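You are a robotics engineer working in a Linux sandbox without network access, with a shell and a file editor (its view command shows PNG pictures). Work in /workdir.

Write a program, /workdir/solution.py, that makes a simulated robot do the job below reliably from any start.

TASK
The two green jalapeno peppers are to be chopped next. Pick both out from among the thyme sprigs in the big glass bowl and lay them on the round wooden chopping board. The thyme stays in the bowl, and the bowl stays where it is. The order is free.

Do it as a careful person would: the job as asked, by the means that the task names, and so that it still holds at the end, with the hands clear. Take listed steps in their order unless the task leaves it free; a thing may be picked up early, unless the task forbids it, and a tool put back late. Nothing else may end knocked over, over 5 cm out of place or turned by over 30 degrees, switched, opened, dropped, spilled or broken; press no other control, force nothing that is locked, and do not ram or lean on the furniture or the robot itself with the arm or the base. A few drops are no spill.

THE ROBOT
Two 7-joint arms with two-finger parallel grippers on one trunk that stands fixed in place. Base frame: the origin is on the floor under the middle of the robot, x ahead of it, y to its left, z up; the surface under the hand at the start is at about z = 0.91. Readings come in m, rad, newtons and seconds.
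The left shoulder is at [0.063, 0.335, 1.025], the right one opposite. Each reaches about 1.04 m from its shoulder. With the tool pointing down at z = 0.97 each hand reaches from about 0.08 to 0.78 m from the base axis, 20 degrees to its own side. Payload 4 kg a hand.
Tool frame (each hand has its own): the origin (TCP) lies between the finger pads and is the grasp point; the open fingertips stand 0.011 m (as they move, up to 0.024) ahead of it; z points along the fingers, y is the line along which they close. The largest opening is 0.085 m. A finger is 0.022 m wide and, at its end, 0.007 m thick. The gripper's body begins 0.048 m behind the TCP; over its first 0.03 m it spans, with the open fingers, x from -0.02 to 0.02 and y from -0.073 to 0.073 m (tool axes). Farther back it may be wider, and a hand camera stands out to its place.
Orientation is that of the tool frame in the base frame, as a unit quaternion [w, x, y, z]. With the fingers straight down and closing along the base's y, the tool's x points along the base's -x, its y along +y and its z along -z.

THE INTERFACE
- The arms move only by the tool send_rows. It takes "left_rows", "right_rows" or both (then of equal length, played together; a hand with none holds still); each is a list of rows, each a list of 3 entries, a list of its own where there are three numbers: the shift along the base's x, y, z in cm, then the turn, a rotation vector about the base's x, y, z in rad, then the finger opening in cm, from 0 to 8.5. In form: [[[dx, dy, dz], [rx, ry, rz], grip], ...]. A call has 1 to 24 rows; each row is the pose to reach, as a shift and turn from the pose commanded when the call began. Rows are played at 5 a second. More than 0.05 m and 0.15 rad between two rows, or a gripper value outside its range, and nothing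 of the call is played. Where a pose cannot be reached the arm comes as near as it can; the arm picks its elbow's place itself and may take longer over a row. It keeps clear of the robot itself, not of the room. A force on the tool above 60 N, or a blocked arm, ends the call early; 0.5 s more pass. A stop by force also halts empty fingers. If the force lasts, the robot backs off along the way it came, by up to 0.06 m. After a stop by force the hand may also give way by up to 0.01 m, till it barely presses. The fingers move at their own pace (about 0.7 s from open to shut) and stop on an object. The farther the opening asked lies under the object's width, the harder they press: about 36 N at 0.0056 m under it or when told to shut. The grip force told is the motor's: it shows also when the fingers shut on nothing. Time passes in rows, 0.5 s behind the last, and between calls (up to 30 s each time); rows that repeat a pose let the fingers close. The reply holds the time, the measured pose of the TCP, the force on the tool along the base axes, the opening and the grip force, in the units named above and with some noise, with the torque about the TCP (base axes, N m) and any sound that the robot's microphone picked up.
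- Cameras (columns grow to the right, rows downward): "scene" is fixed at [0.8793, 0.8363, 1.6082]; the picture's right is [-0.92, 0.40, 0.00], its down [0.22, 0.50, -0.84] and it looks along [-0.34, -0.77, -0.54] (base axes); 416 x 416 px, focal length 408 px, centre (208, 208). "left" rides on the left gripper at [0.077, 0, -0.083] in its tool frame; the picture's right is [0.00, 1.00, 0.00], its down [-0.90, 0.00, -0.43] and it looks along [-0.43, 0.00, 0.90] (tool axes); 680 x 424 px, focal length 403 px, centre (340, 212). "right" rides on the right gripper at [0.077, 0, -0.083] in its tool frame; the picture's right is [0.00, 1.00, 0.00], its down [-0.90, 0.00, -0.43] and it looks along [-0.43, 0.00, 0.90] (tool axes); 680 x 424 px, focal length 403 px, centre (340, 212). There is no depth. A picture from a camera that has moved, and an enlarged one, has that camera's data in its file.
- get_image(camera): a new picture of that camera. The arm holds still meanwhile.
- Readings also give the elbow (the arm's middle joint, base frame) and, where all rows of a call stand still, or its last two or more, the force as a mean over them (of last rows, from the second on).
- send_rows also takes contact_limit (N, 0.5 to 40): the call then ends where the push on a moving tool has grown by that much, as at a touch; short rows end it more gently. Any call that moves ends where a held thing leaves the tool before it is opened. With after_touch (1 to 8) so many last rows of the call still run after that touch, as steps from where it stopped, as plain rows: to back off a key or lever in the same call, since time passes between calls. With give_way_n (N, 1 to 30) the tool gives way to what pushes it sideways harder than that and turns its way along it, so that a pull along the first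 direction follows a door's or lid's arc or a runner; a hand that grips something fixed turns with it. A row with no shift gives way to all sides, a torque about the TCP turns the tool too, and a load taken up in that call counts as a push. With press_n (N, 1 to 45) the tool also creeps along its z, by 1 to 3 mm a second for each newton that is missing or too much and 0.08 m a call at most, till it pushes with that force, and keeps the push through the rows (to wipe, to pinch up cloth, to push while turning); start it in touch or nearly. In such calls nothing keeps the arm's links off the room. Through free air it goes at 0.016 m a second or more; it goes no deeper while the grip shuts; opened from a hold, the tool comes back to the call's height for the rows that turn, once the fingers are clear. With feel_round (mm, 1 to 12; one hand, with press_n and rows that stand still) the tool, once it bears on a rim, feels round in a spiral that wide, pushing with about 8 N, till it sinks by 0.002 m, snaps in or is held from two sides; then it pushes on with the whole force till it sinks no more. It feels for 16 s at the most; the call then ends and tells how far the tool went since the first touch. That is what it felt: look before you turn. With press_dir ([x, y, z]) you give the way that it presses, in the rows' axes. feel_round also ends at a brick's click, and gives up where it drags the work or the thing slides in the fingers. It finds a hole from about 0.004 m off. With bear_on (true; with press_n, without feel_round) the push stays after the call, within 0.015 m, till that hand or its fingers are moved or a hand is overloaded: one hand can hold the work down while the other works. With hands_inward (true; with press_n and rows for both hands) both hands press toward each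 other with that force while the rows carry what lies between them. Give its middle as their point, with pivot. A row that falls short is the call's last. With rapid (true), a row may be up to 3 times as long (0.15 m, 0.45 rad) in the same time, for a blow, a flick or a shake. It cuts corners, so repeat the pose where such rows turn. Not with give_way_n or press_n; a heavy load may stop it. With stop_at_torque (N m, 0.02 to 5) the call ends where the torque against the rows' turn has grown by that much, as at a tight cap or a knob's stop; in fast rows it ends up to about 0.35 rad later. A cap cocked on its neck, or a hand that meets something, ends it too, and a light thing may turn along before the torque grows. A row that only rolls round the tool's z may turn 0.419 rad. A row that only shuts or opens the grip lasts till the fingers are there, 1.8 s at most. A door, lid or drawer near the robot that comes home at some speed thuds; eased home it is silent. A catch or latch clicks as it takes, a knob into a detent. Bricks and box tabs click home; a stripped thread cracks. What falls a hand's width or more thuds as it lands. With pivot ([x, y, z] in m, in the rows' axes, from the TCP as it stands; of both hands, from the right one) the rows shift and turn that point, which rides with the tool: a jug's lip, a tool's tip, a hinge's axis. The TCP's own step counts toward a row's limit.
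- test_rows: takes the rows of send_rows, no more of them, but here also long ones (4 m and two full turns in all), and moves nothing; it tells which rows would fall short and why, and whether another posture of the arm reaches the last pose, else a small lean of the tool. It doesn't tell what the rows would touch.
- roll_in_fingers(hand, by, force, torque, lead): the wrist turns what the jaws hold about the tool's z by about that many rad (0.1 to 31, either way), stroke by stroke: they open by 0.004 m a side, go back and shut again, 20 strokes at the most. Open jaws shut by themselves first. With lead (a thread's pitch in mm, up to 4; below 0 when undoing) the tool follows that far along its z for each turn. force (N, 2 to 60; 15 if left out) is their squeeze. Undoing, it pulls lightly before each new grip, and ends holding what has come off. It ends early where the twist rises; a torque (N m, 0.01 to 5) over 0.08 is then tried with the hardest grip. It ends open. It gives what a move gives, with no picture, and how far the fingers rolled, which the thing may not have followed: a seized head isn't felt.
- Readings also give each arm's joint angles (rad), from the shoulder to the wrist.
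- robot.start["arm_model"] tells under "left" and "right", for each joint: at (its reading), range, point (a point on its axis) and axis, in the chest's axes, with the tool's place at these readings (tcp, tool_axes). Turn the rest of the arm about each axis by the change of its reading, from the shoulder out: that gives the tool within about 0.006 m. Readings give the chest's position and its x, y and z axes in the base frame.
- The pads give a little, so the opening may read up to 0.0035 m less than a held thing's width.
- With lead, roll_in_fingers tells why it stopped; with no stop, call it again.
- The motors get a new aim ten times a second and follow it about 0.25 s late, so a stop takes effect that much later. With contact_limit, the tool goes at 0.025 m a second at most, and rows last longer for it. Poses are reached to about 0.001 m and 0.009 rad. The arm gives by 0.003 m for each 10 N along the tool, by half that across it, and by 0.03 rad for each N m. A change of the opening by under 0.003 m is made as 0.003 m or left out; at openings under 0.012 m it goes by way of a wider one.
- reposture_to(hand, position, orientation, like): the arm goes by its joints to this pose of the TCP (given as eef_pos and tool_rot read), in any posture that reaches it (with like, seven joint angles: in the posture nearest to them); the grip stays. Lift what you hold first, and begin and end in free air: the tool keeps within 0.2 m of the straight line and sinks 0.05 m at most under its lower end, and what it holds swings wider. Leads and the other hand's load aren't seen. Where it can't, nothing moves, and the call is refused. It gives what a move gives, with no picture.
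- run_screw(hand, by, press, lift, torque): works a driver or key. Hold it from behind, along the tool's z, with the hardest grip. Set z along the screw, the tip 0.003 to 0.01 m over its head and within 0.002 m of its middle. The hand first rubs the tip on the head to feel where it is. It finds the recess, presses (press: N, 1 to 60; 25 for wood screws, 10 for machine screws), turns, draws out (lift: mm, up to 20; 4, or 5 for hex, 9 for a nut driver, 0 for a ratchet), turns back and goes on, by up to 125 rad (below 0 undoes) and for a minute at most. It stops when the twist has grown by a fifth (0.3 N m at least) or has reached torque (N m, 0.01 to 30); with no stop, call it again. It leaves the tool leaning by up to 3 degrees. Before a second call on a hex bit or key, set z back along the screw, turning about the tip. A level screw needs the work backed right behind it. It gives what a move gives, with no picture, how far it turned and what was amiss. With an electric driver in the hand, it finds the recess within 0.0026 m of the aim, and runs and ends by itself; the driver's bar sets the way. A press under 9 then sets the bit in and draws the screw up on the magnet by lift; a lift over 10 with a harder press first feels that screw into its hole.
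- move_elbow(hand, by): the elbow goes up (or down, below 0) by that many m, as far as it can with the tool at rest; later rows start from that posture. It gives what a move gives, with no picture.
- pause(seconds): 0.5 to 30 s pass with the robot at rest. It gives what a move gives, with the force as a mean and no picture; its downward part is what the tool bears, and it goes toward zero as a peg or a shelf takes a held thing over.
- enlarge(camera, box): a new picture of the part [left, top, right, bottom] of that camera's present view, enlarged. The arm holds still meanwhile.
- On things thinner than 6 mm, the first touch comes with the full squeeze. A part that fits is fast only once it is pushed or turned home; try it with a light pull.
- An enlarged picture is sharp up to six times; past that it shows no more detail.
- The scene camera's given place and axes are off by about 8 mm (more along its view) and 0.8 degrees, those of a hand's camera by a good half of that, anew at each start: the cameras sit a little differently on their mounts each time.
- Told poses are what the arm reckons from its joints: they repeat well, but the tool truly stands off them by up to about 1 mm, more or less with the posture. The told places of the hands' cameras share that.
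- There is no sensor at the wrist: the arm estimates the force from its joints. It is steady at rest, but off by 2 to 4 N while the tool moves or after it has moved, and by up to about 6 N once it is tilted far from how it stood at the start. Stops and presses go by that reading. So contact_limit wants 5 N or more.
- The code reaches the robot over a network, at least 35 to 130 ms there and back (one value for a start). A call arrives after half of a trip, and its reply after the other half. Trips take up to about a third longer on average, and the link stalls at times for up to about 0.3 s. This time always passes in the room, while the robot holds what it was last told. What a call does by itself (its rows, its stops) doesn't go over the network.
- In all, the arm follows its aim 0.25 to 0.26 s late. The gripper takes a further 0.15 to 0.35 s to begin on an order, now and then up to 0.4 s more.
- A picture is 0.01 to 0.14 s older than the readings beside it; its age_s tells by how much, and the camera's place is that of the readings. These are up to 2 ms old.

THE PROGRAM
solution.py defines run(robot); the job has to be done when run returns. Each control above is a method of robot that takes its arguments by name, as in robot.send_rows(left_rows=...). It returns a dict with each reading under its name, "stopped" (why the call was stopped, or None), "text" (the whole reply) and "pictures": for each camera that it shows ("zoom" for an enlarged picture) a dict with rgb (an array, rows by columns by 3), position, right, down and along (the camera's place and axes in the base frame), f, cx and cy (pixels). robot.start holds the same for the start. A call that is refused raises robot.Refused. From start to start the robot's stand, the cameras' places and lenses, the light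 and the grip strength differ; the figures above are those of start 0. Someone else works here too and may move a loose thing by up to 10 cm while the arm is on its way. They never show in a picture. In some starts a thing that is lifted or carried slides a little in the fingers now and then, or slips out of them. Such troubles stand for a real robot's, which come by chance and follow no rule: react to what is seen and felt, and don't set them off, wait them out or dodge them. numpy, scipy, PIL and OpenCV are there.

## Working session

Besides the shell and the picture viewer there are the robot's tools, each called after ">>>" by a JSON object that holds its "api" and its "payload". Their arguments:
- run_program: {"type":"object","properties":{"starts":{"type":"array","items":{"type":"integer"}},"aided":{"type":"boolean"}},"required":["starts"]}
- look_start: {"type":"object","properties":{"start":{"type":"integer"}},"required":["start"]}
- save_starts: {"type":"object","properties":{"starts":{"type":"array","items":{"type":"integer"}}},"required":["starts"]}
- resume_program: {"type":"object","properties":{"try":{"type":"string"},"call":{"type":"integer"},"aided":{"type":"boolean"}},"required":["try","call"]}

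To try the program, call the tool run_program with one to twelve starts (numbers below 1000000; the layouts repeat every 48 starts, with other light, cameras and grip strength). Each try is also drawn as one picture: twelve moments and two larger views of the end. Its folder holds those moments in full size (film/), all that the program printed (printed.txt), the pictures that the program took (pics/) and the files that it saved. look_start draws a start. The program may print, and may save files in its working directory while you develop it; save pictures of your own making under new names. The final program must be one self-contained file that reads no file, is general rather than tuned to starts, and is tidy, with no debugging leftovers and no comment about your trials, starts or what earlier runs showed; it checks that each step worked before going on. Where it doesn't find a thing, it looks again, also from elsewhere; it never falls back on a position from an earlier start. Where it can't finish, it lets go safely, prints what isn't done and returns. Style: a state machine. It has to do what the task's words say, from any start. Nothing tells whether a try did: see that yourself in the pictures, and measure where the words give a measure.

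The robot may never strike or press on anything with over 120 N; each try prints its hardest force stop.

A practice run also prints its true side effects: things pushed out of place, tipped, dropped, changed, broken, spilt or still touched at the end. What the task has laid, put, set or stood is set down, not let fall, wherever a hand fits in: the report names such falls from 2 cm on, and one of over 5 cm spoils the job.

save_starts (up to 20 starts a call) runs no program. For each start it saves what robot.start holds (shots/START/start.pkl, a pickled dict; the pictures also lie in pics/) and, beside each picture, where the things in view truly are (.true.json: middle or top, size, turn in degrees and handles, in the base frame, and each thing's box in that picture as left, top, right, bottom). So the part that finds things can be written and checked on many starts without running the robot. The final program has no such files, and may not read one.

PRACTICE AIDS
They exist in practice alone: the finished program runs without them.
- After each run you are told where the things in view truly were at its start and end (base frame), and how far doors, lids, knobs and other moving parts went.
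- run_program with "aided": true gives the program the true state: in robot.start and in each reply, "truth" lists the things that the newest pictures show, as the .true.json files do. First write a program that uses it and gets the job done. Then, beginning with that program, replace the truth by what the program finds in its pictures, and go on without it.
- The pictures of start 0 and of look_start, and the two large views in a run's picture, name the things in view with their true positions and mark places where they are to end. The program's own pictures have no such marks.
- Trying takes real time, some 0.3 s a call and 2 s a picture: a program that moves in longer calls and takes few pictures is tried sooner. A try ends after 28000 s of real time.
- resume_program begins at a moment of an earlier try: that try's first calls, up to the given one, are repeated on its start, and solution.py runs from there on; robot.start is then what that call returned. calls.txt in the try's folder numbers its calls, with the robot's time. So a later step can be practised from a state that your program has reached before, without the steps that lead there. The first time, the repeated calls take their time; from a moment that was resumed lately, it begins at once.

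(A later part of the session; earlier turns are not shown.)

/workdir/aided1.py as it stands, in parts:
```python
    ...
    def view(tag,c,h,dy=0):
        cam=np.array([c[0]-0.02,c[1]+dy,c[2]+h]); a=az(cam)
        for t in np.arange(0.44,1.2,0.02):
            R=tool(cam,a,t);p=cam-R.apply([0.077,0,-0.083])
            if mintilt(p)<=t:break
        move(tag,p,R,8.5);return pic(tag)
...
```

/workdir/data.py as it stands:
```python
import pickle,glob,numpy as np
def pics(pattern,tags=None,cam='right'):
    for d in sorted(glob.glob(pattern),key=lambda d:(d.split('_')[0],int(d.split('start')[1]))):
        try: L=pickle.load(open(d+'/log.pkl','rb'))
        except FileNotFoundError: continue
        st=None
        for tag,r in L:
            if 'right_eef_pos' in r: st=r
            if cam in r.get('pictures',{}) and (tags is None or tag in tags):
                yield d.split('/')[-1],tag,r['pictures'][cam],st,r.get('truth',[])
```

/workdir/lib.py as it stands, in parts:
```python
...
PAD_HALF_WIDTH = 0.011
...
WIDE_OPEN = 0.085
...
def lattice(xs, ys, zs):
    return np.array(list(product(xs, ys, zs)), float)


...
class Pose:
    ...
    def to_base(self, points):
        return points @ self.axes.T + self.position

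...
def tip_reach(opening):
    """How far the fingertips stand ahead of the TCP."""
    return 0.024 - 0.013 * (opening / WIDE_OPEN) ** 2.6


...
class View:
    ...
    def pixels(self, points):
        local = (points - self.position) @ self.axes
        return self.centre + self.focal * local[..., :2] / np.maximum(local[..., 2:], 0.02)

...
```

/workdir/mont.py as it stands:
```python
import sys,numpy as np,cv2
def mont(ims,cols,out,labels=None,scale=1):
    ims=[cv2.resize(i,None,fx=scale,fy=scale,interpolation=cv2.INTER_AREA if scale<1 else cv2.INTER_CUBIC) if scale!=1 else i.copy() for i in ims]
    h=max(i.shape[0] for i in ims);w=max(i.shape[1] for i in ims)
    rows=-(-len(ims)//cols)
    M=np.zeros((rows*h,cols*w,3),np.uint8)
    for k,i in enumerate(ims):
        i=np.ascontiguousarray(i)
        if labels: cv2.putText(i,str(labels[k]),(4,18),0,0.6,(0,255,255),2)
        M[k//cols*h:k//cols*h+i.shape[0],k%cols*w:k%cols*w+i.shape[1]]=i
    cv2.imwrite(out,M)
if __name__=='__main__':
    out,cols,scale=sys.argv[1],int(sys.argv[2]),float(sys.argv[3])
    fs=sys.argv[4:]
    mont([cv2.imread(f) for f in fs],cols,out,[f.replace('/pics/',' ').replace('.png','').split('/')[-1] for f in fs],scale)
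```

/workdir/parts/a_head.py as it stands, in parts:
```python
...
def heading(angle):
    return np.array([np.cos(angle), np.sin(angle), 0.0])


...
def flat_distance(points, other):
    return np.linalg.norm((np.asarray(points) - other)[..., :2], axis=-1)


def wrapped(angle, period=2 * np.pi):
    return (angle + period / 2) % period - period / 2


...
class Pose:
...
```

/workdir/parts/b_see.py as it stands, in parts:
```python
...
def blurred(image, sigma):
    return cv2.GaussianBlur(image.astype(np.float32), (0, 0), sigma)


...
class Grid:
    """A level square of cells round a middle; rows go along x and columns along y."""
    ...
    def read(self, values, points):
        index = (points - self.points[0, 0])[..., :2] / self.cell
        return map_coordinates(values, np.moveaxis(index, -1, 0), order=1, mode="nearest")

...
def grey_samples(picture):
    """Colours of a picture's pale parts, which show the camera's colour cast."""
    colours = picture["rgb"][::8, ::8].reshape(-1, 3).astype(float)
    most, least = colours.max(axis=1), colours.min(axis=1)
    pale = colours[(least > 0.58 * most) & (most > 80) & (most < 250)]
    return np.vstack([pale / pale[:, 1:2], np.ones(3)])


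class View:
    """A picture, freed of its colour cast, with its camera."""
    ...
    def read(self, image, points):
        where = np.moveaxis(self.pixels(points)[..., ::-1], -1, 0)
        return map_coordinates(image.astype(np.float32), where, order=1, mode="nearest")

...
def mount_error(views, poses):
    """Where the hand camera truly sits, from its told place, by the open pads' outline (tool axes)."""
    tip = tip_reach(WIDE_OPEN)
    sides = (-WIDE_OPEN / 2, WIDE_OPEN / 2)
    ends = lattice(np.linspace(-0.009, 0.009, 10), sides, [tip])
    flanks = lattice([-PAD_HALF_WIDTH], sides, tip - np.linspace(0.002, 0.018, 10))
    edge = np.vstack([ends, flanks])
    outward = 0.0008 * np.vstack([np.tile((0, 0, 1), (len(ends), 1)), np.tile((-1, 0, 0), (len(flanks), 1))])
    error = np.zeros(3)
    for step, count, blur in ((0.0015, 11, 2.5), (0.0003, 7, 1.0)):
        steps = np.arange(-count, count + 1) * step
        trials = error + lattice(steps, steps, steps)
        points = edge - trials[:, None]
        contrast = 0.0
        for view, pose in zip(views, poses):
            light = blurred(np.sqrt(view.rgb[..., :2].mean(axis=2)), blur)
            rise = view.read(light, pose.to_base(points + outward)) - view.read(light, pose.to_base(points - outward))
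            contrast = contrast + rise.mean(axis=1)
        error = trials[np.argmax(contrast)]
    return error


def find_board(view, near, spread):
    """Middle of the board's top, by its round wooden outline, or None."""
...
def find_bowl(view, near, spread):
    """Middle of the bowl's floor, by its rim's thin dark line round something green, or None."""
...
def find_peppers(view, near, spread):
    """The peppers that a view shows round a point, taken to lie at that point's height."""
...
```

View /workdir/v/a.png

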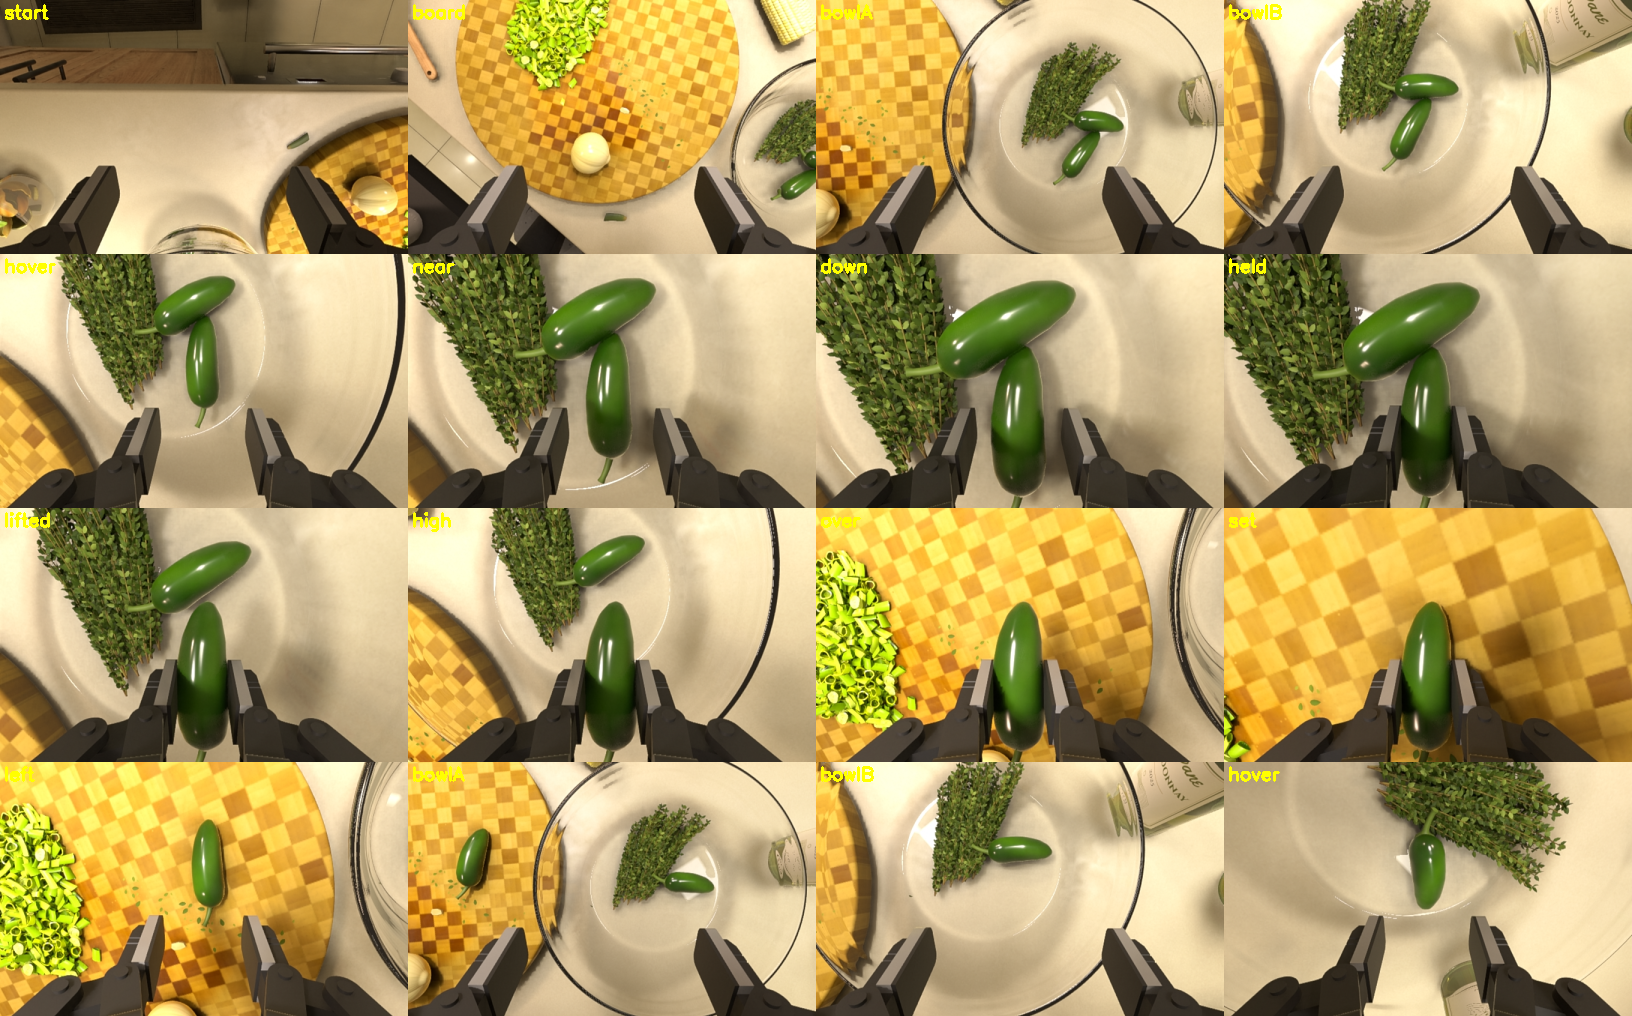

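View /workdir/start0/pics/000_scene.png

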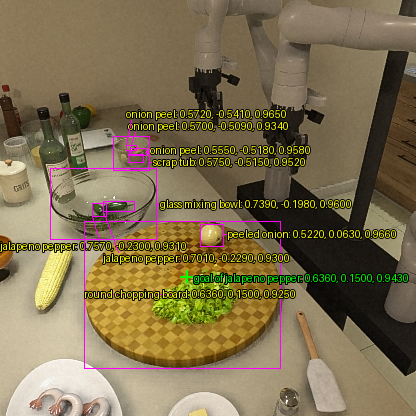

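```bash
cd /workdir && cat parts/a_head.py parts/b_see.py > lib.py && cat > t3.py <<'E'
import numpy as np,cv2,time,itertools
from lib import *
from data import pics
def pose(st):
    q=st['right_tool_rot'];return Pose(np.array(st['right_eef_pos']),Rotation.from_quat([*q[1:],q[0]]).as_matrix())
last=[0]
op=Grid.peak
def pk(s,v):
    r=op(s,v);last.append(round(float(r[1]),2));return r
Grid.peak=pk
for run,grp in itertools.groupby(pics('runs/004_start*'),key=lambda x:x[0]):
    G=list(grp)
    if len(G)<8: continue
    greys=np.vstack([grey_samples(g[2]) for g in G[:4]])
    t=time.time()
    V=[View(g[2],greys) for g in G[1:4]];P=[pose(g[3]) for g in G[1:4]]
    e=mount_error(V,P)
    print(run,'grey',np.round(np.median(greys,axis=0),2),'mount',np.round(e*1000,1),[np.round(mount_error([v],[p])*1000,1) for v,p in zip(V,P)],round(time.time()-t,1))
    out=[]
    for _,tag,p,st,T in G:
        if tag not in('board','bowlA','bowlB','hover','near','down','left','end'):continue
        v=View(p,greys,pose(st).axes@e)
        s=tag+':'
        for t in T:
            if 'board' in t['name'] and tag in('board','end'):
                c=np.array(t['centre']);B=find_board(v,c+[.03,.03,0],.1);s+=' B%s/%s'%(None if B is None else np.round((B-c)[:2]*1000).astype(int),last[-1])
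            if 'bowl' in t['name'] and tag[:4]=='bowl':
                c=np.array(t['centre']);B=find_bowl(v,c+[.03,.03,0],.1);s+=' W%s/%s'%(None if B is None else np.round((B-c)[:2]*1000).astype(int),last[-1])
        TP=[t for t in T if 'jala' in t['name']]
        for t in TP:
            y=np.radians(t['yaw']);c=np.array(t['centre'])+0.008*heading(y)
            del last[:]
            F=find_peppers(v,c,0.12)
            if not F: s+=' none';continue
            k=int(np.argmin([flat_distance(f.middle,c) for f in F]));f=F[k];d=f.middle-c
            s+=' (%.0f,%.1f,%.0f° %s)'%(d@heading(y)*1000,d@heading(y+np.pi/2)*1000,np.degrees(wrapped(f.yaw-y,np.pi)),last[k])
        out.append(s)
    print('   ',' '.join(out))
E
python t3.py
```

```text
004_start0 grey [1.04 1.   0.82] mount [-14.7   7.8  18. ] [array([-14.4,   9. ,  17.1]), array([-14.4,   7.8,  17.7]), array([ 3.9, -1.2, -2.1])] 0.8
    board: B[10 -6]/0.39 (-32,-56.4,73° 0.77) (-15,8.6,14° 0.78) bowlA: WNone/0.25 (-2,-8.1,1° 0.74) (-2,-2.0,5° 0.8) bowlB: WNone/0.16 (4,-11.8,-2° 0.78) (-2,-9.8,2° 0.74) hover: (-2,-17.4,-1° 0.77) (-11,-6.9,0° 0.71) near: (-2,-15.8,-3° 0.72) (-3,-6.6,2° 0.7) down: (-4,-32.7,66° 0.76) (19,-2.7,7° 0.76) bowlA: WNone/0.25 (-3,-8.3,1° 0.72) (-4,-2.4,5° 0.79) bowlB: WNone/0.16 (5,-11.7,-1° 0.78) (-2,-10.3,3° 0.77) hover: (-4,-17.2,-1° 0.77) (-11,-6.6,1° 0.75) near: (-2,-15.8,-2° 0.71) (-3,-6.8,2° 0.7) down: (-8,-32.4,64° 0.77) (19,-2.7,8° 0.77) left: none (-11,-6.7,-1° 0.81) bowlA: WNone/0.25 (-3,-8.1,1° 0.78) (-13,-19.9,-5° 0.84) bowlB: WNone/0.16 (5,-11.4,-2° 0.84) none hover: (7,8.7,-1° 0.76) none near: (2,9.0,-0° 0.64) none down: none none left: (9,9.3,1° 0.72) (1,-14.2,-0° 0.76) bowlA: WNone/0.25 (16,-7.7,1° 0.8) (-13,-19.9,-5° 0.84) bowlB: WNone/0.16 none none end: B[10 -6]/0.39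 (0,-5.8,1° 0.76) (-13,-4.9,-0° 0.82)
004_start1 grey [1.04 1.   0.8 ] mount [ 2.4 -1.8  3. ] [array([ 2.4, -1.8,  3.6]), array([ 2.4, -1.8,  2.7]), array([ 2.1, -1.5,  3. ])] 0.7
    board: B[ 2 -2]/0.62 (-22,-53.3,73° 0.71) (-7,1.5,14° 0.72) bowlA: W[0 0]/0.49 (-2,1.0,1° 0.83) (1,0.9,4° 0.86) bowlB: WNone/0.21 (-2,0.3,-1° 0.87) (-0,1.0,3° 0.85) hover: (-2,0.6,-2° 0.89) (-1,1.7,1° 0.88) near: (-3,0.7,-2° 0.9) (0,1.5,2° 0.84) down: (-4,1.0,-1° 0.89) (1,1.5,2° 0.85) left: none (-3,1.1,-1° 0.9) bowlA: W[0 0]/0.49 (-2,1.7,1° 0.9) (-2,1.6,-2° 0.94) bowlB: WNone/0.22 (-2,1.1,-1° 0.93) none hover: (-2,1.3,-1° 0.91) none near: (-3,1.4,1° 0.88) none down: (-4,1.8,3° 0.85) none left: (-1,2.1,-0° 0.82) (-3,5.5,-6° 0.96) bowlA: W[0 0]/0.49 (-0,-0.1,1° 0.91) (-1,-0.6,-1° 0.92) bowlB: WNone/0.22 none none end: B[ 2 -2]/0.62 (-1,1.8,1° 0.84) (-2,2.8,-0° 0.94)
004_start2 grey [1.07 1.   0.8 ] mount [-0.3  0.   6.9] [array([-0. ,  0.9,  7.5]), array([-0.3, -0.6,  6.6]), array([-0.6,  0. ,  7.2])] 0.7
    board: B[-2  2]/0.63 (-22,-53.1,69° 0.79) (-6,1.0,10° 0.79) bowlA: W[-2 -2]/0.43 (-2,-1.2,1° 0.81) (0,-0.4,5° 0.85) bowlB: WNone/0.22 (-2,-0.6,-2° 0.86) (-1,0.4,2° 0.84) hover: (-3,-0.2,-3° 0.87) (-1,1.0,1° 0.85) near: (-2,0.1,-2° 0.87) (0,1.2,0° 0.84) down: (-3,0.3,-2° 0.89) (1,1.3,1° 0.82) left: none (-2,0.5,-1° 0.9) bowlA: W[ 0 -2]/0.47 (-2,-0.1,0° 0.87) (-0,-0.4,-5° 0.94) bowlB: WNone/0.22 (-3,0.2,-2° 0.92) none hover: (-3,1.0,-1° 0.89) none near: (-4,0.9,1° 0.86) none down: (-5,1.1,3° 0.84) none left: (1,0.3,1° 0.86) (-1,-0.7,2° 0.85) bowlA: W[-2 -2]/0.44 (-1,-1.3,0° 0.91) (-1,-0.3,-4° 0.94) bowlB: WNone/0.22 none none end: B[-2  2]/0.61 (-1,-1.2,0° 0.86) (-3,-0.4,2° 0.87)
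004_start4 grey [1.12 1.   0.79] mount [-0.9  0.6 -3.6] [array([-1.5,  1.2, -3.3]), array([-1.2,  0.6, -3.3]), array([-1.2,  0.6, -3.6])] 0.7
    board: B[2 6]/0.55 (-23,-45.1,69° 0.9) (-1,6.7,10° 0.9) bowlA: W[0 2]/0.54 (-4,1.3,1° 0.82) (1,2.8,4° 0.86) bowlB: WNone/0.23 (-3,1.6,-1° 0.87) (1,2.4,2° 0.88) hover: (-2,0.0,-2° 0.88) (-1,1.2,1° 0.88) near: (-2,0.9,-1° 0.88) (1,1.5,2° 0.87) down: (-2,0.9,-1° 0.9) (4,1.1,1° 0.83) left: none (-1,1.4,-1° 0.92) bowlA: W[0 2]/0.49 (-5,1.9,1° 0.88) (1,4.5,-3° 0.95) bowlB: WNone/0.23 (-3,2.3,-2° 0.94) none hover: (-4,2.2,0° 0.9) none near: (-4,2.2,1° 0.87) none down: (-5,2.3,3° 0.83) none left: (-2,2.4,0° 0.85) (-0,0.8,2° 0.87) bowlA: W[0 2]/0.57 (-2,2.9,1° 0.92) (1,4.5,-3° 0.95) bowlB: WNone/0.22 none none end: B[2 2]/0.52 (-3,1.9,1° 0.84) (-1,2.1,1° 0.9)
004_start5 grey [1.07 1.   0.83] mount [-3.   4.2 -1.2] [array([-3. ,  4.2, -0.9]), array([-3.6,  3.6, -0.6]), array([-3.3,  4.2, -0.9])] 0.7
    board: B[2 2]/0.58 (-23,-50.1,71° 0.86) (-5,4.0,12° 0.86) bowlA: W[0 0]/0.55 (-2,0.3,1° 0.82) (1,0.6,4° 0.87) bowlB: WNone/0.21 (-1,-0.1,-2° 0.87) (-1,0.6,2° 0.85) hover: (-1,-0.0,-1° 0.88) (-1,0.6,0° 0.83) near: (-1,0.5,-1° 0.88) (2,0.7,-0° 0.83) down: (-2,0.9,-0° 0.89) (7,0.9,-1° 0.77) left: none (-2,1.4,-2° 0.91) bowlA: W[0 2]/0.48 (-3,0.3,1° 0.88) (-3,1.9,-7° 0.73) bowlB: WNone/0.21 (-1,1.1,-1° 0.92) none hover: (-3,1.4,0° 0.88) none near: (-4,2.0,1° 0.85) none down: (-6,1.9,2° 0.8) none left: (-0,0.6,1° 0.85) (-91,-1.9,-26° 0.86) bowlA: W[-2  0]/0.5 (76,41.7,21° 0.71) (-5,0.4,-6° 0.72) bowlB: WNone/0.22 none none end: B[2 2]/0.57 (-2,0.7,2° 0.86) (-3,1.4,2° 0.88)
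004_start6 grey [1.02 1.   0.83] mount [ 4.2  1.5 -5.7] [array([ 3.9,  1.8, -5.1]), array([ 4.2,  1.2, -6. ]), array([ 4.5,  1.8, -5.7])] 0.7
    board: B[2 2]/0.63 (-22,-48.3,71° 0.81) (-3,4.3,12° 0.82) bowlA: W[0 0]/0.52 (-3,0.7,1° 0.82) (1,1.2,5° 0.85) bowlB: WNone/0.24 (-3,0.6,-1° 0.86) (0,1.1,3° 0.83) hover: (-3,0.7,-3° 0.87) (0,1.4,1° 0.86) near: (-3,0.7,-2° 0.88) (1,1.2,2° 0.82) down: (-4,0.9,-1° 0.88) (0,0.6,1° 0.82) left: none (-2,1.5,-1° 0.89) bowlA: W[0 0]/0.53 (-3,1.3,1° 0.88) (-1,1.3,-3° 0.91) bowlB: WNone/0.24 (-3,1.0,-1° 0.92) none hover: (-3,0.8,-1° 0.9) none near: (-4,0.9,-0° 0.88) none down: (-5,1.1,2° 0.85) none left: (-1,1.3,1° 0.81) (-3,1.3,2° 0.81) bowlA: W[0 0]/0.51 (1,0.3,2° 0.9) (-2,1.6,-3° 0.92) bowlB: WNone/0.25 none none end: B[2 2]/0.62 (-1,1.6,2° 0.82) (-2,1.8,1° 0.86)
004_start7 grey [1.07 1.   0.81] mount [-16.2   4.2  12.3] [array([-16.5,   4.5,  12.3]), array([-16.2,   4.2,  12.3]), array([ 1.2, -5.4, -7.5])] 0.7
    board: B[ 18 -10]/0.35 (-30,-54.5,69° 0.76) (-12,7.5,10° 0.76) bowlA: WNone/0.24 (2,-5.8,1° 0.76) (0,-4.6,4° 0.81) bowlB: WNone/0.18 (9,-10.0,-1° 0.8) (1,-12.0,3° 0.79) hover: (-0,-16.9,-3° 0.77) (-9,-8.4,1° 0.76) near: (-5,-36.5,69° 0.73) (17,-4.3,8° 0.73) down: (-4,-34.3,68° 0.76) (17,-3.2,9° 0.76) left: none (-8,-12.2,-0° 0.81) bowlA: WNone/0.24 (0,-4.9,1° 0.81) (3,-26.4,-4° 0.87) bowlB: WNone/0.17 (7,-9.6,-1° 0.84) none hover: (7,10.3,-1° 0.8) none near: (4,10.1,1° 0.72) none down: (-1,9.5,3° 0.63) none left: (9,10.0,0° 0.72) (5,-6.0,1° 0.71) bowlA: WNone/0.24 (23,-7.7,1° 0.83) (3,-27.1,-4° 0.87) bowlB: WNone/0.17 none none end: BNone/0.34 (5,-1.7,2° 0.77) (-4,-10.6,1° 0.81)
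004_start9 grey [1.11 1.   0.79] mount [-2.1  2.4  3. ] [array([-2.4,  3.3,  2.1]), array([-2.1,  2.4,  3.3]), array([-2.4,  2.4,  2.7])] 0.7
    board: B[2 2]/0.47 (-24,-49.4,70° 0.9) (-5,5.0,11° 0.9) bowlA: W[-2  2]/0.42 (-4,-1.0,1° 0.83) (-2,1.9,4° 0.87) bowlB: WNone/0.21 (-2,0.4,-2° 0.87) (-0,1.6,2° 0.87) hover: (-3,1.4,-2° 0.88) (0,2.6,1° 0.88) near: (-2,1.2,-2° 0.88) (1,1.6,2° 0.87) down: (-3,1.5,-1° 0.89) (4,1.9,2° 0.84) left: none (-2,2.0,-2° 0.94) bowlA: W[-2  2]/0.47 (-6,-0.3,1° 0.88) (-2,4.7,-3° 0.95) bowlB: WNone/0.21 (-5,1.3,-1° 0.93) none hover: (-2,-1.1,-0° 0.89) none near: (-3,-0.1,0° 0.86) none down: (-5,0.3,3° 0.82) none left: (0,-0.3,1° 0.85) (-3,-2.9,2° 0.85) bowlA: W[-2  2]/0.46 (-4,1.6,1° 0.92) (-1,4.4,-3° 0.96) bowlB: WNone/0.21 none none end: B[-2  6]/0.53 (-4,-0.0,1° 0.86) (-4,2.7,2° 0.89)
004_start10 grey [1.07 1.   0.84] mount [-0.9 -3.3 -8.7] [array([-0.9, -3. , -9.3]), array([-0.9, -3.3, -9. ]), array([-1.2, -3.9, -9.3])] 0.7
    board: B[ 6 -2]/0.47 (2,4.4,2° 0.81) (6,-0.6,4° 0.86) bowlA: W[ 2 -2]/0.57 (1,1.1,1° 0.83) (3,-1.2,4° 0.86) bowlB: WNone/0.23 (1,0.6,-1° 0.86) (2,-1.5,2° 0.85) hover: (-0,-0.1,-1° 0.88) (-0,-0.6,1° 0.85) near: (-1,0.1,-0° 0.88) (3,-0.1,1° 0.81) down: (-2,0.5,0° 0.88) (8,0.8,-0° 0.76)
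004_start11 grey [1.17 1.   0.79] mount [-2.7  2.4 10.2] [array([-3. ,  4.5, 10.2]), array([-2.7,  2.4,  9.9]), array([-3. ,  2.1, 10.8])] 0.7
    board: B[-2  6]/0.6 (-29,-57.0,73° 0.7) (-14,5.7,14° 0.7) bowlA: W[-2  2]/0.37 (-6,-0.5,1° 0.81) (-2,3.4,5° 0.86) bowlB: WNone/0.2 (-4,0.0,-1° 0.87) (-1,2.6,2° 0.85) hover: (-3,0.4,-3° 0.9) (-1,2.5,1° 0.86) near: (-3,0.3,-2° 0.9) (0,1.8,1° 0.82) down: (-4,0.4,-2° 0.9) (0,1.3,1° 0.83) left: none (-2,3.1,-1° 0.92) bowlA: W[-2  2]/0.36 (-6,-0.2,1° 0.87) (-1,6.0,-4° 0.95) bowlB: WNone/0.2 (-5,0.2,-1° 0.93) none hover: (-3,-1.4,-1° 0.9) none near: (-5,-0.4,-0° 0.86) none down: (-5,0.0,2° 0.84) none left: (-2,-0.5,0° 0.82) (-4,-0.7,3° 0.83) bowlA: W[-2  2]/0.39 (-4,1.7,2° 0.91) (-2,6.0,-3° 0.95) bowlB: WNone/0.2 none none end: B[-2  6]/0.57 (-5,0.9,2° 0.83) (-3,3.2,2° 0.88)
```

```bash
cd /workdir && cat > t4.py <<'E'
import numpy as np,cv2,time,itertools
from lib import *
from data import pics
from mont import mont
def pose(st):
    q=st['right_tool_rot'];return Pose(np.array(st['right_eef_pos']),Rotation.from_quat([*q[1:],q[0]]).as_matrix())
ims=[];lab=[]
for run,tag,p,st,T in itertools.chain(*[itertools.islice(pics('runs/004_start%d'%s,['bowlA']),1) for s in (0,7,4,11)]):
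    v=View(p,grey_samples(p));P=pose(st);e=mount_error([v],[P])
    tip = tip_reach(WIDE_OPEN)
    sides = (-WIDE_OPEN / 2, WIDE_OPEN / 2)
    edge=np.vstack([lattice(np.linspace(-0.009, 0.009, 10), sides, [tip]),lattice([-PAD_HALF_WIDTH], sides, tip - np.linspace(0.002, 0.018, 10))])
    im=cv2.resize(p['rgb'][...,::-1],None,fx=2.4,fy=2.4,interpolation=cv2.INTER_CUBIC)
    for ee,c in((e,(0,0,255)),(0*e,(255,0,0))):
        for u in v.pixels(P.to_base(edge-ee)): cv2.circle(im,tuple(((u+.5)*2.4).astype(int)),2,c,-1)
    ims.append(im[560:]);lab.append(run)
mont(ims,1,'v/a.png',lab)
E
python t4.py
```

```text
(no output)
```

View /workdir/v/a.png

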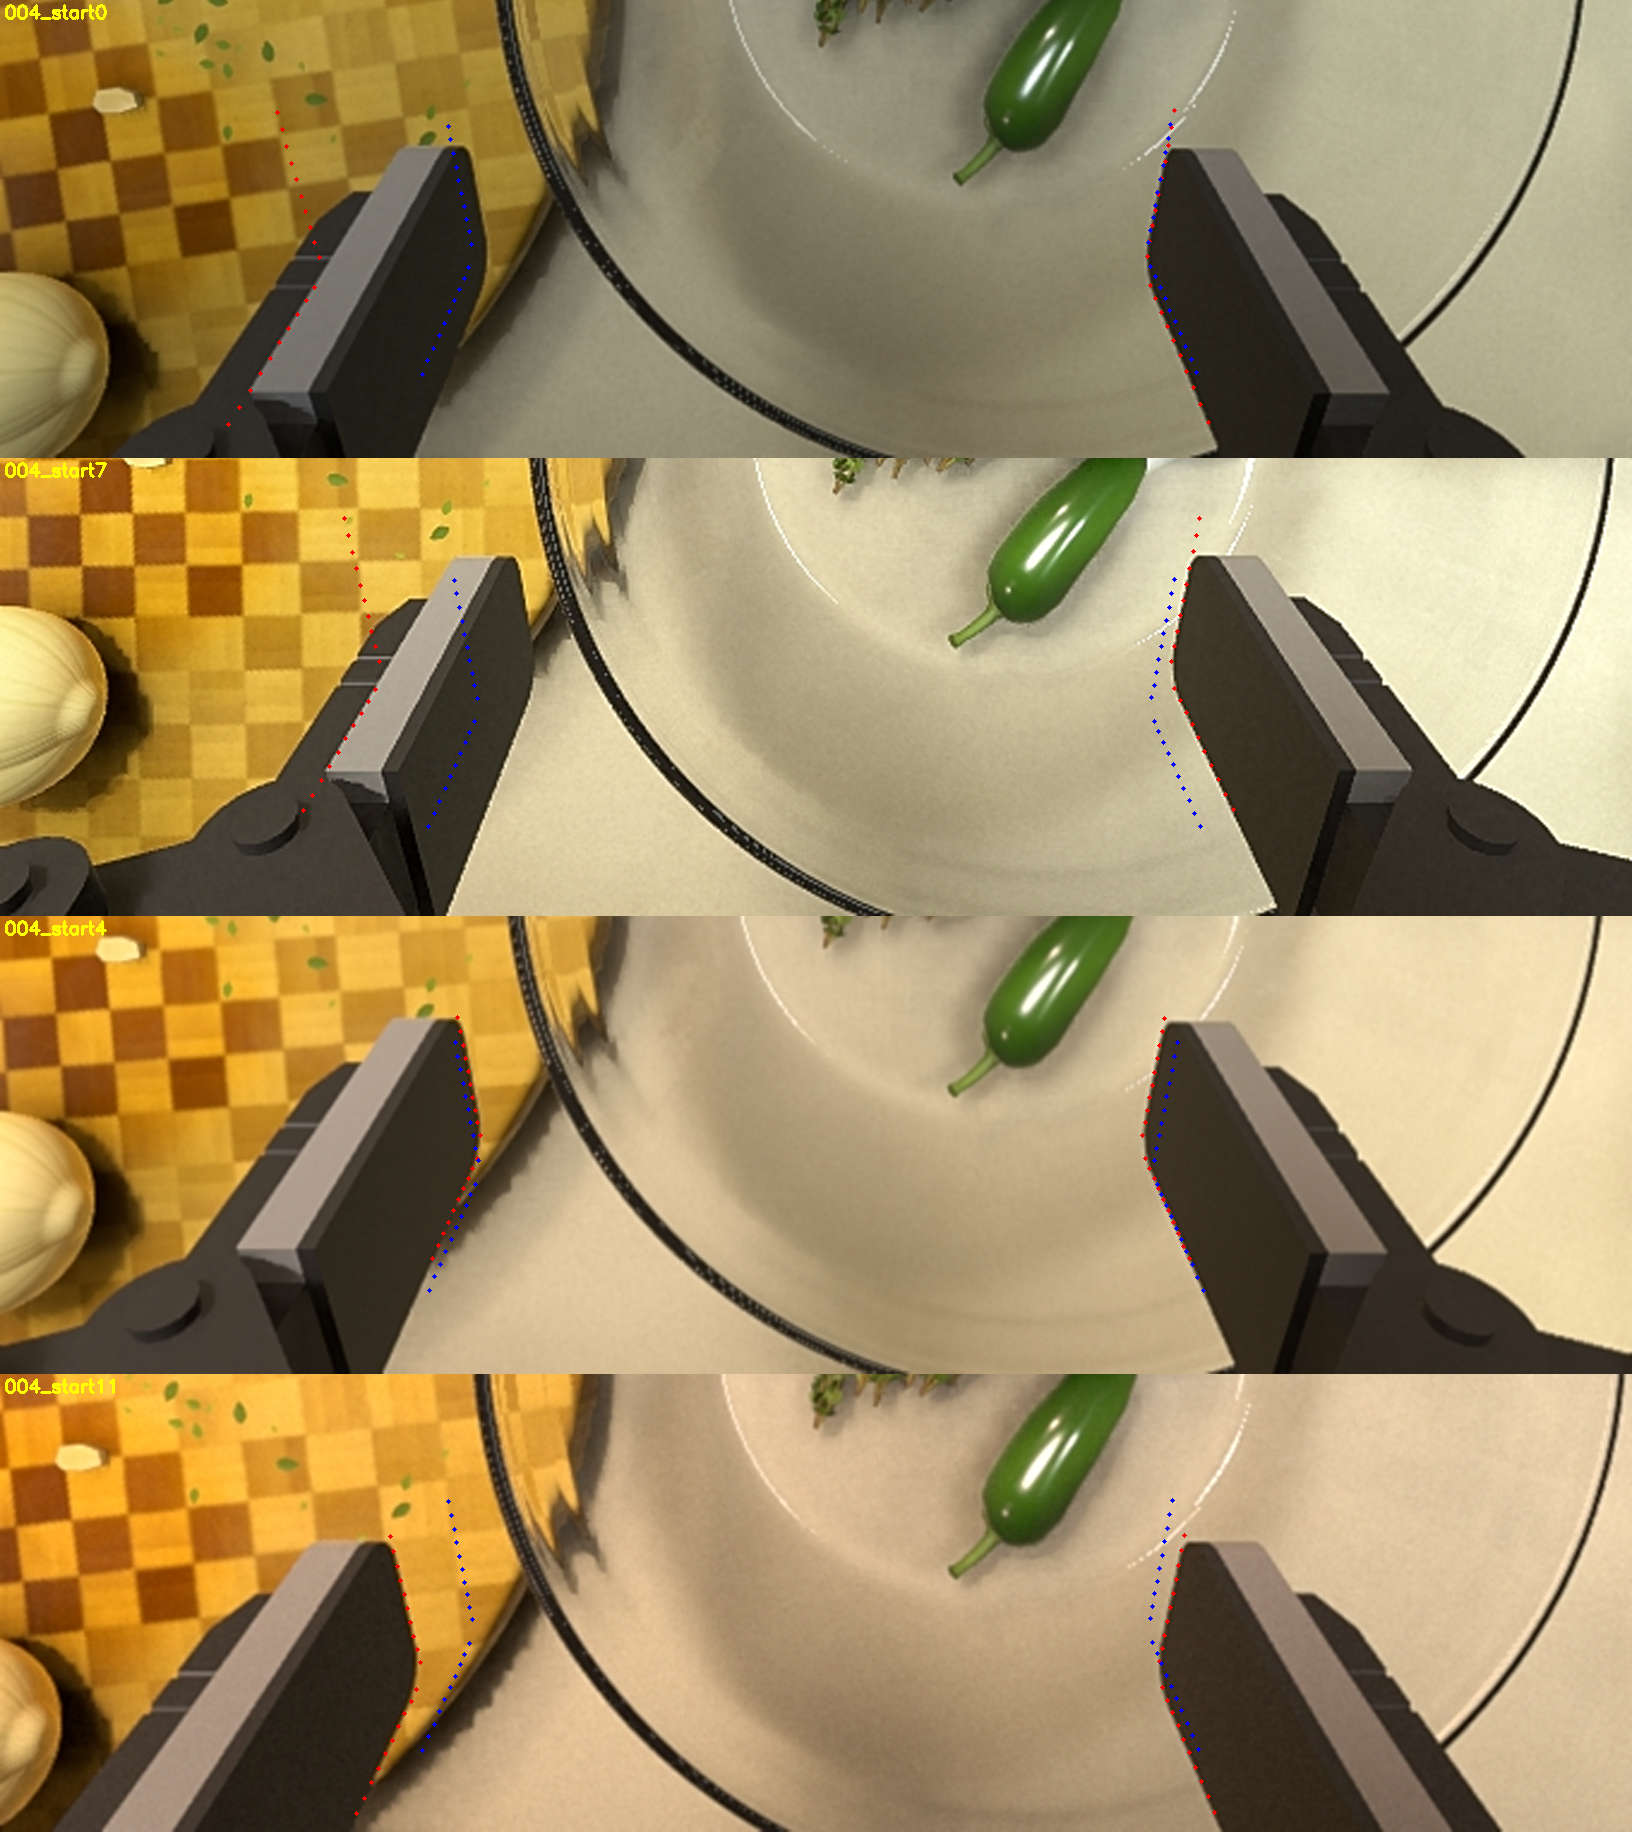

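```bash
cd /workdir && python - <<'E'
s=open('parts/b_see.py').read()
old=s[s.index("            light = blurred(np.sqrt(view.rgb[..., :2]"):s.index("        error = trials[np.argmax(contrast)]")]
new='''            light = blurred(np.log(view.rgb.max(axis=2) + 10), blur)
            rise = view.read(light, pose.to_base(points + outward)) - view.read(light, pose.to_base(points - outward))
            contrast = contrast + np.tanh(rise / 0.5).mean(axis=1)
'''
s=s.replace(old,new)
open('parts/b_see.py','w').write(s)
E
cat parts/a_head.py parts/b_see.py > lib.py && cat > t5.py <<'E'
import numpy as np,cv2,time,itertools,pickle
from lib import *
from data import pics
from mont import mont
def pose(st):
    q=st['right_tool_rot'];return Pose(np.array(st['right_eef_pos']),Rotation.from_quat([*q[1:],q[0]]).as_matrix())
for run,grp in itertools.groupby(pics('runs/004_start*'),key=lambda x:x[0]):
    G=list(grp)
    if len(G)<4: continue
    greys=np.vstack([grey_samples(g[2]) for g in G[:4]])
    V=[View(g[2],greys) for g in G[0:4]];P=[pose(g[3]) for g in G[0:4]]
    e=mount_error(V,P)
    print(run,'mount',np.round(e*1000,1),*[np.round(mount_error([v],[p])*1000,1) for v,p in zip(V,P)])
ims=[];lab=[]
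for s in range(36):
    S=pickle.load(open(f'shots/{s}/start.pkl','rb'));p=S['pictures']['right'];v=View(p,grey_samples(p));P=pose(S);e=mount_error([v],[P])
    tip = tip_reach(WIDE_OPEN)
    sides = (-WIDE_OPEN / 2, WIDE_OPEN / 2)
    edge=np.vstack([lattice(np.linspace(-0.009, 0.009, 10), sides, [tip]),lattice([-PAD_HALF_WIDTH], sides, tip - np.linspace(0.002, 0.018, 10))])
    im=np.ascontiguousarray(p['rgb'][...,::-1])
    for u in v.pixels(P.to_base(edge-e)): cv2.circle(im,tuple((u+.5).astype(int)),1,(0,0,255),-1)
    ims.append(im[230:,120:560]);lab.append('%d %s'%(s,np.round(e*1000).astype(int)))
mont(ims,4,'v/a.png',lab)
E
python t5.py
```

```text
004_start0 mount [ 3.  -0.3 -0.3] [ 3.9  0.  -1.8] [-14.4   9.   17.4] [-14.4   7.8  18. ] [ 3.9 -1.2 -1.8]
004_start1 mount [ 2.4 -1.8  3.3] [ 3.  -1.8  3.6] [ 2.7 -1.8  3.6] [ 2.4 -1.8  3. ] [ 2.1 -1.5  3.3]
004_start2 mount [0.  0.3 7.5] [0.  0.6 7.5] [0.  0.9 7.8] [-0.3 -0.6  6.6] [-0.6  0.   7.5]
004_start3 mount [-1.5 -0.9  0.6] [-1.8 -1.2  0.6] [-1.5 -0.9  0.6] [-1.2 -1.2  0.3] [-16.5  10.5   6.3]
004_start4 mount [-1.2  0.6 -3.6] [-0.9  0.  -3. ] [-1.5  1.2 -3. ] [-1.2  0.6 -3.3] [-1.2  0.6 -3.3]
004_start5 mount [-3.3  3.9 -0.6] [-2.7  3.9 -0.9] [-3.   4.2 -0.9] [-3.6  3.6 -0.3] [-3.3  4.2 -0.6]
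004_start6 mount [ 4.2  1.5 -5.7] [ 4.2  1.8 -5.4] [ 4.2  1.8 -5.1] [ 4.5  1.2 -5.7] [ 4.5  1.8 -5.7]
004_start7 mount [ 1.2 -5.1 -7.5] [ 1.2 -4.8 -7.5] [ 1.2 -5.1 -8.1] [ 1.2 -5.1 -7.2] [ 1.2 -5.4 -7.2]
004_start8 mount [ 1.2  5.4 -0.6] [ 1.5  5.1 -0.3] [ 1.2  5.4 -0.6] [ 1.2  5.4 -0.6] [ 1.2  5.1 -0.9]
004_start9 mount [-1.8  2.4  3.3] [-2.1  4.2  3. ] [-2.4  3.3  2.4] [-2.1  2.4  3.6] [-2.1  2.4  3. ]
004_start10 mount [-1.5 -3.  -9. ] [-1.5 -2.7 -9.3] [-0.9 -3.  -9.3] [-1.2 -3.3 -8.7] [-1.5 -3.9 -9. ]
004_start11 mount [-3.   2.7 10.5] [-2.1  3.3 10.8] [-2.7  4.5 10.5] [-2.7  2.4 10.2] [-3.   2.1 11.1]
```

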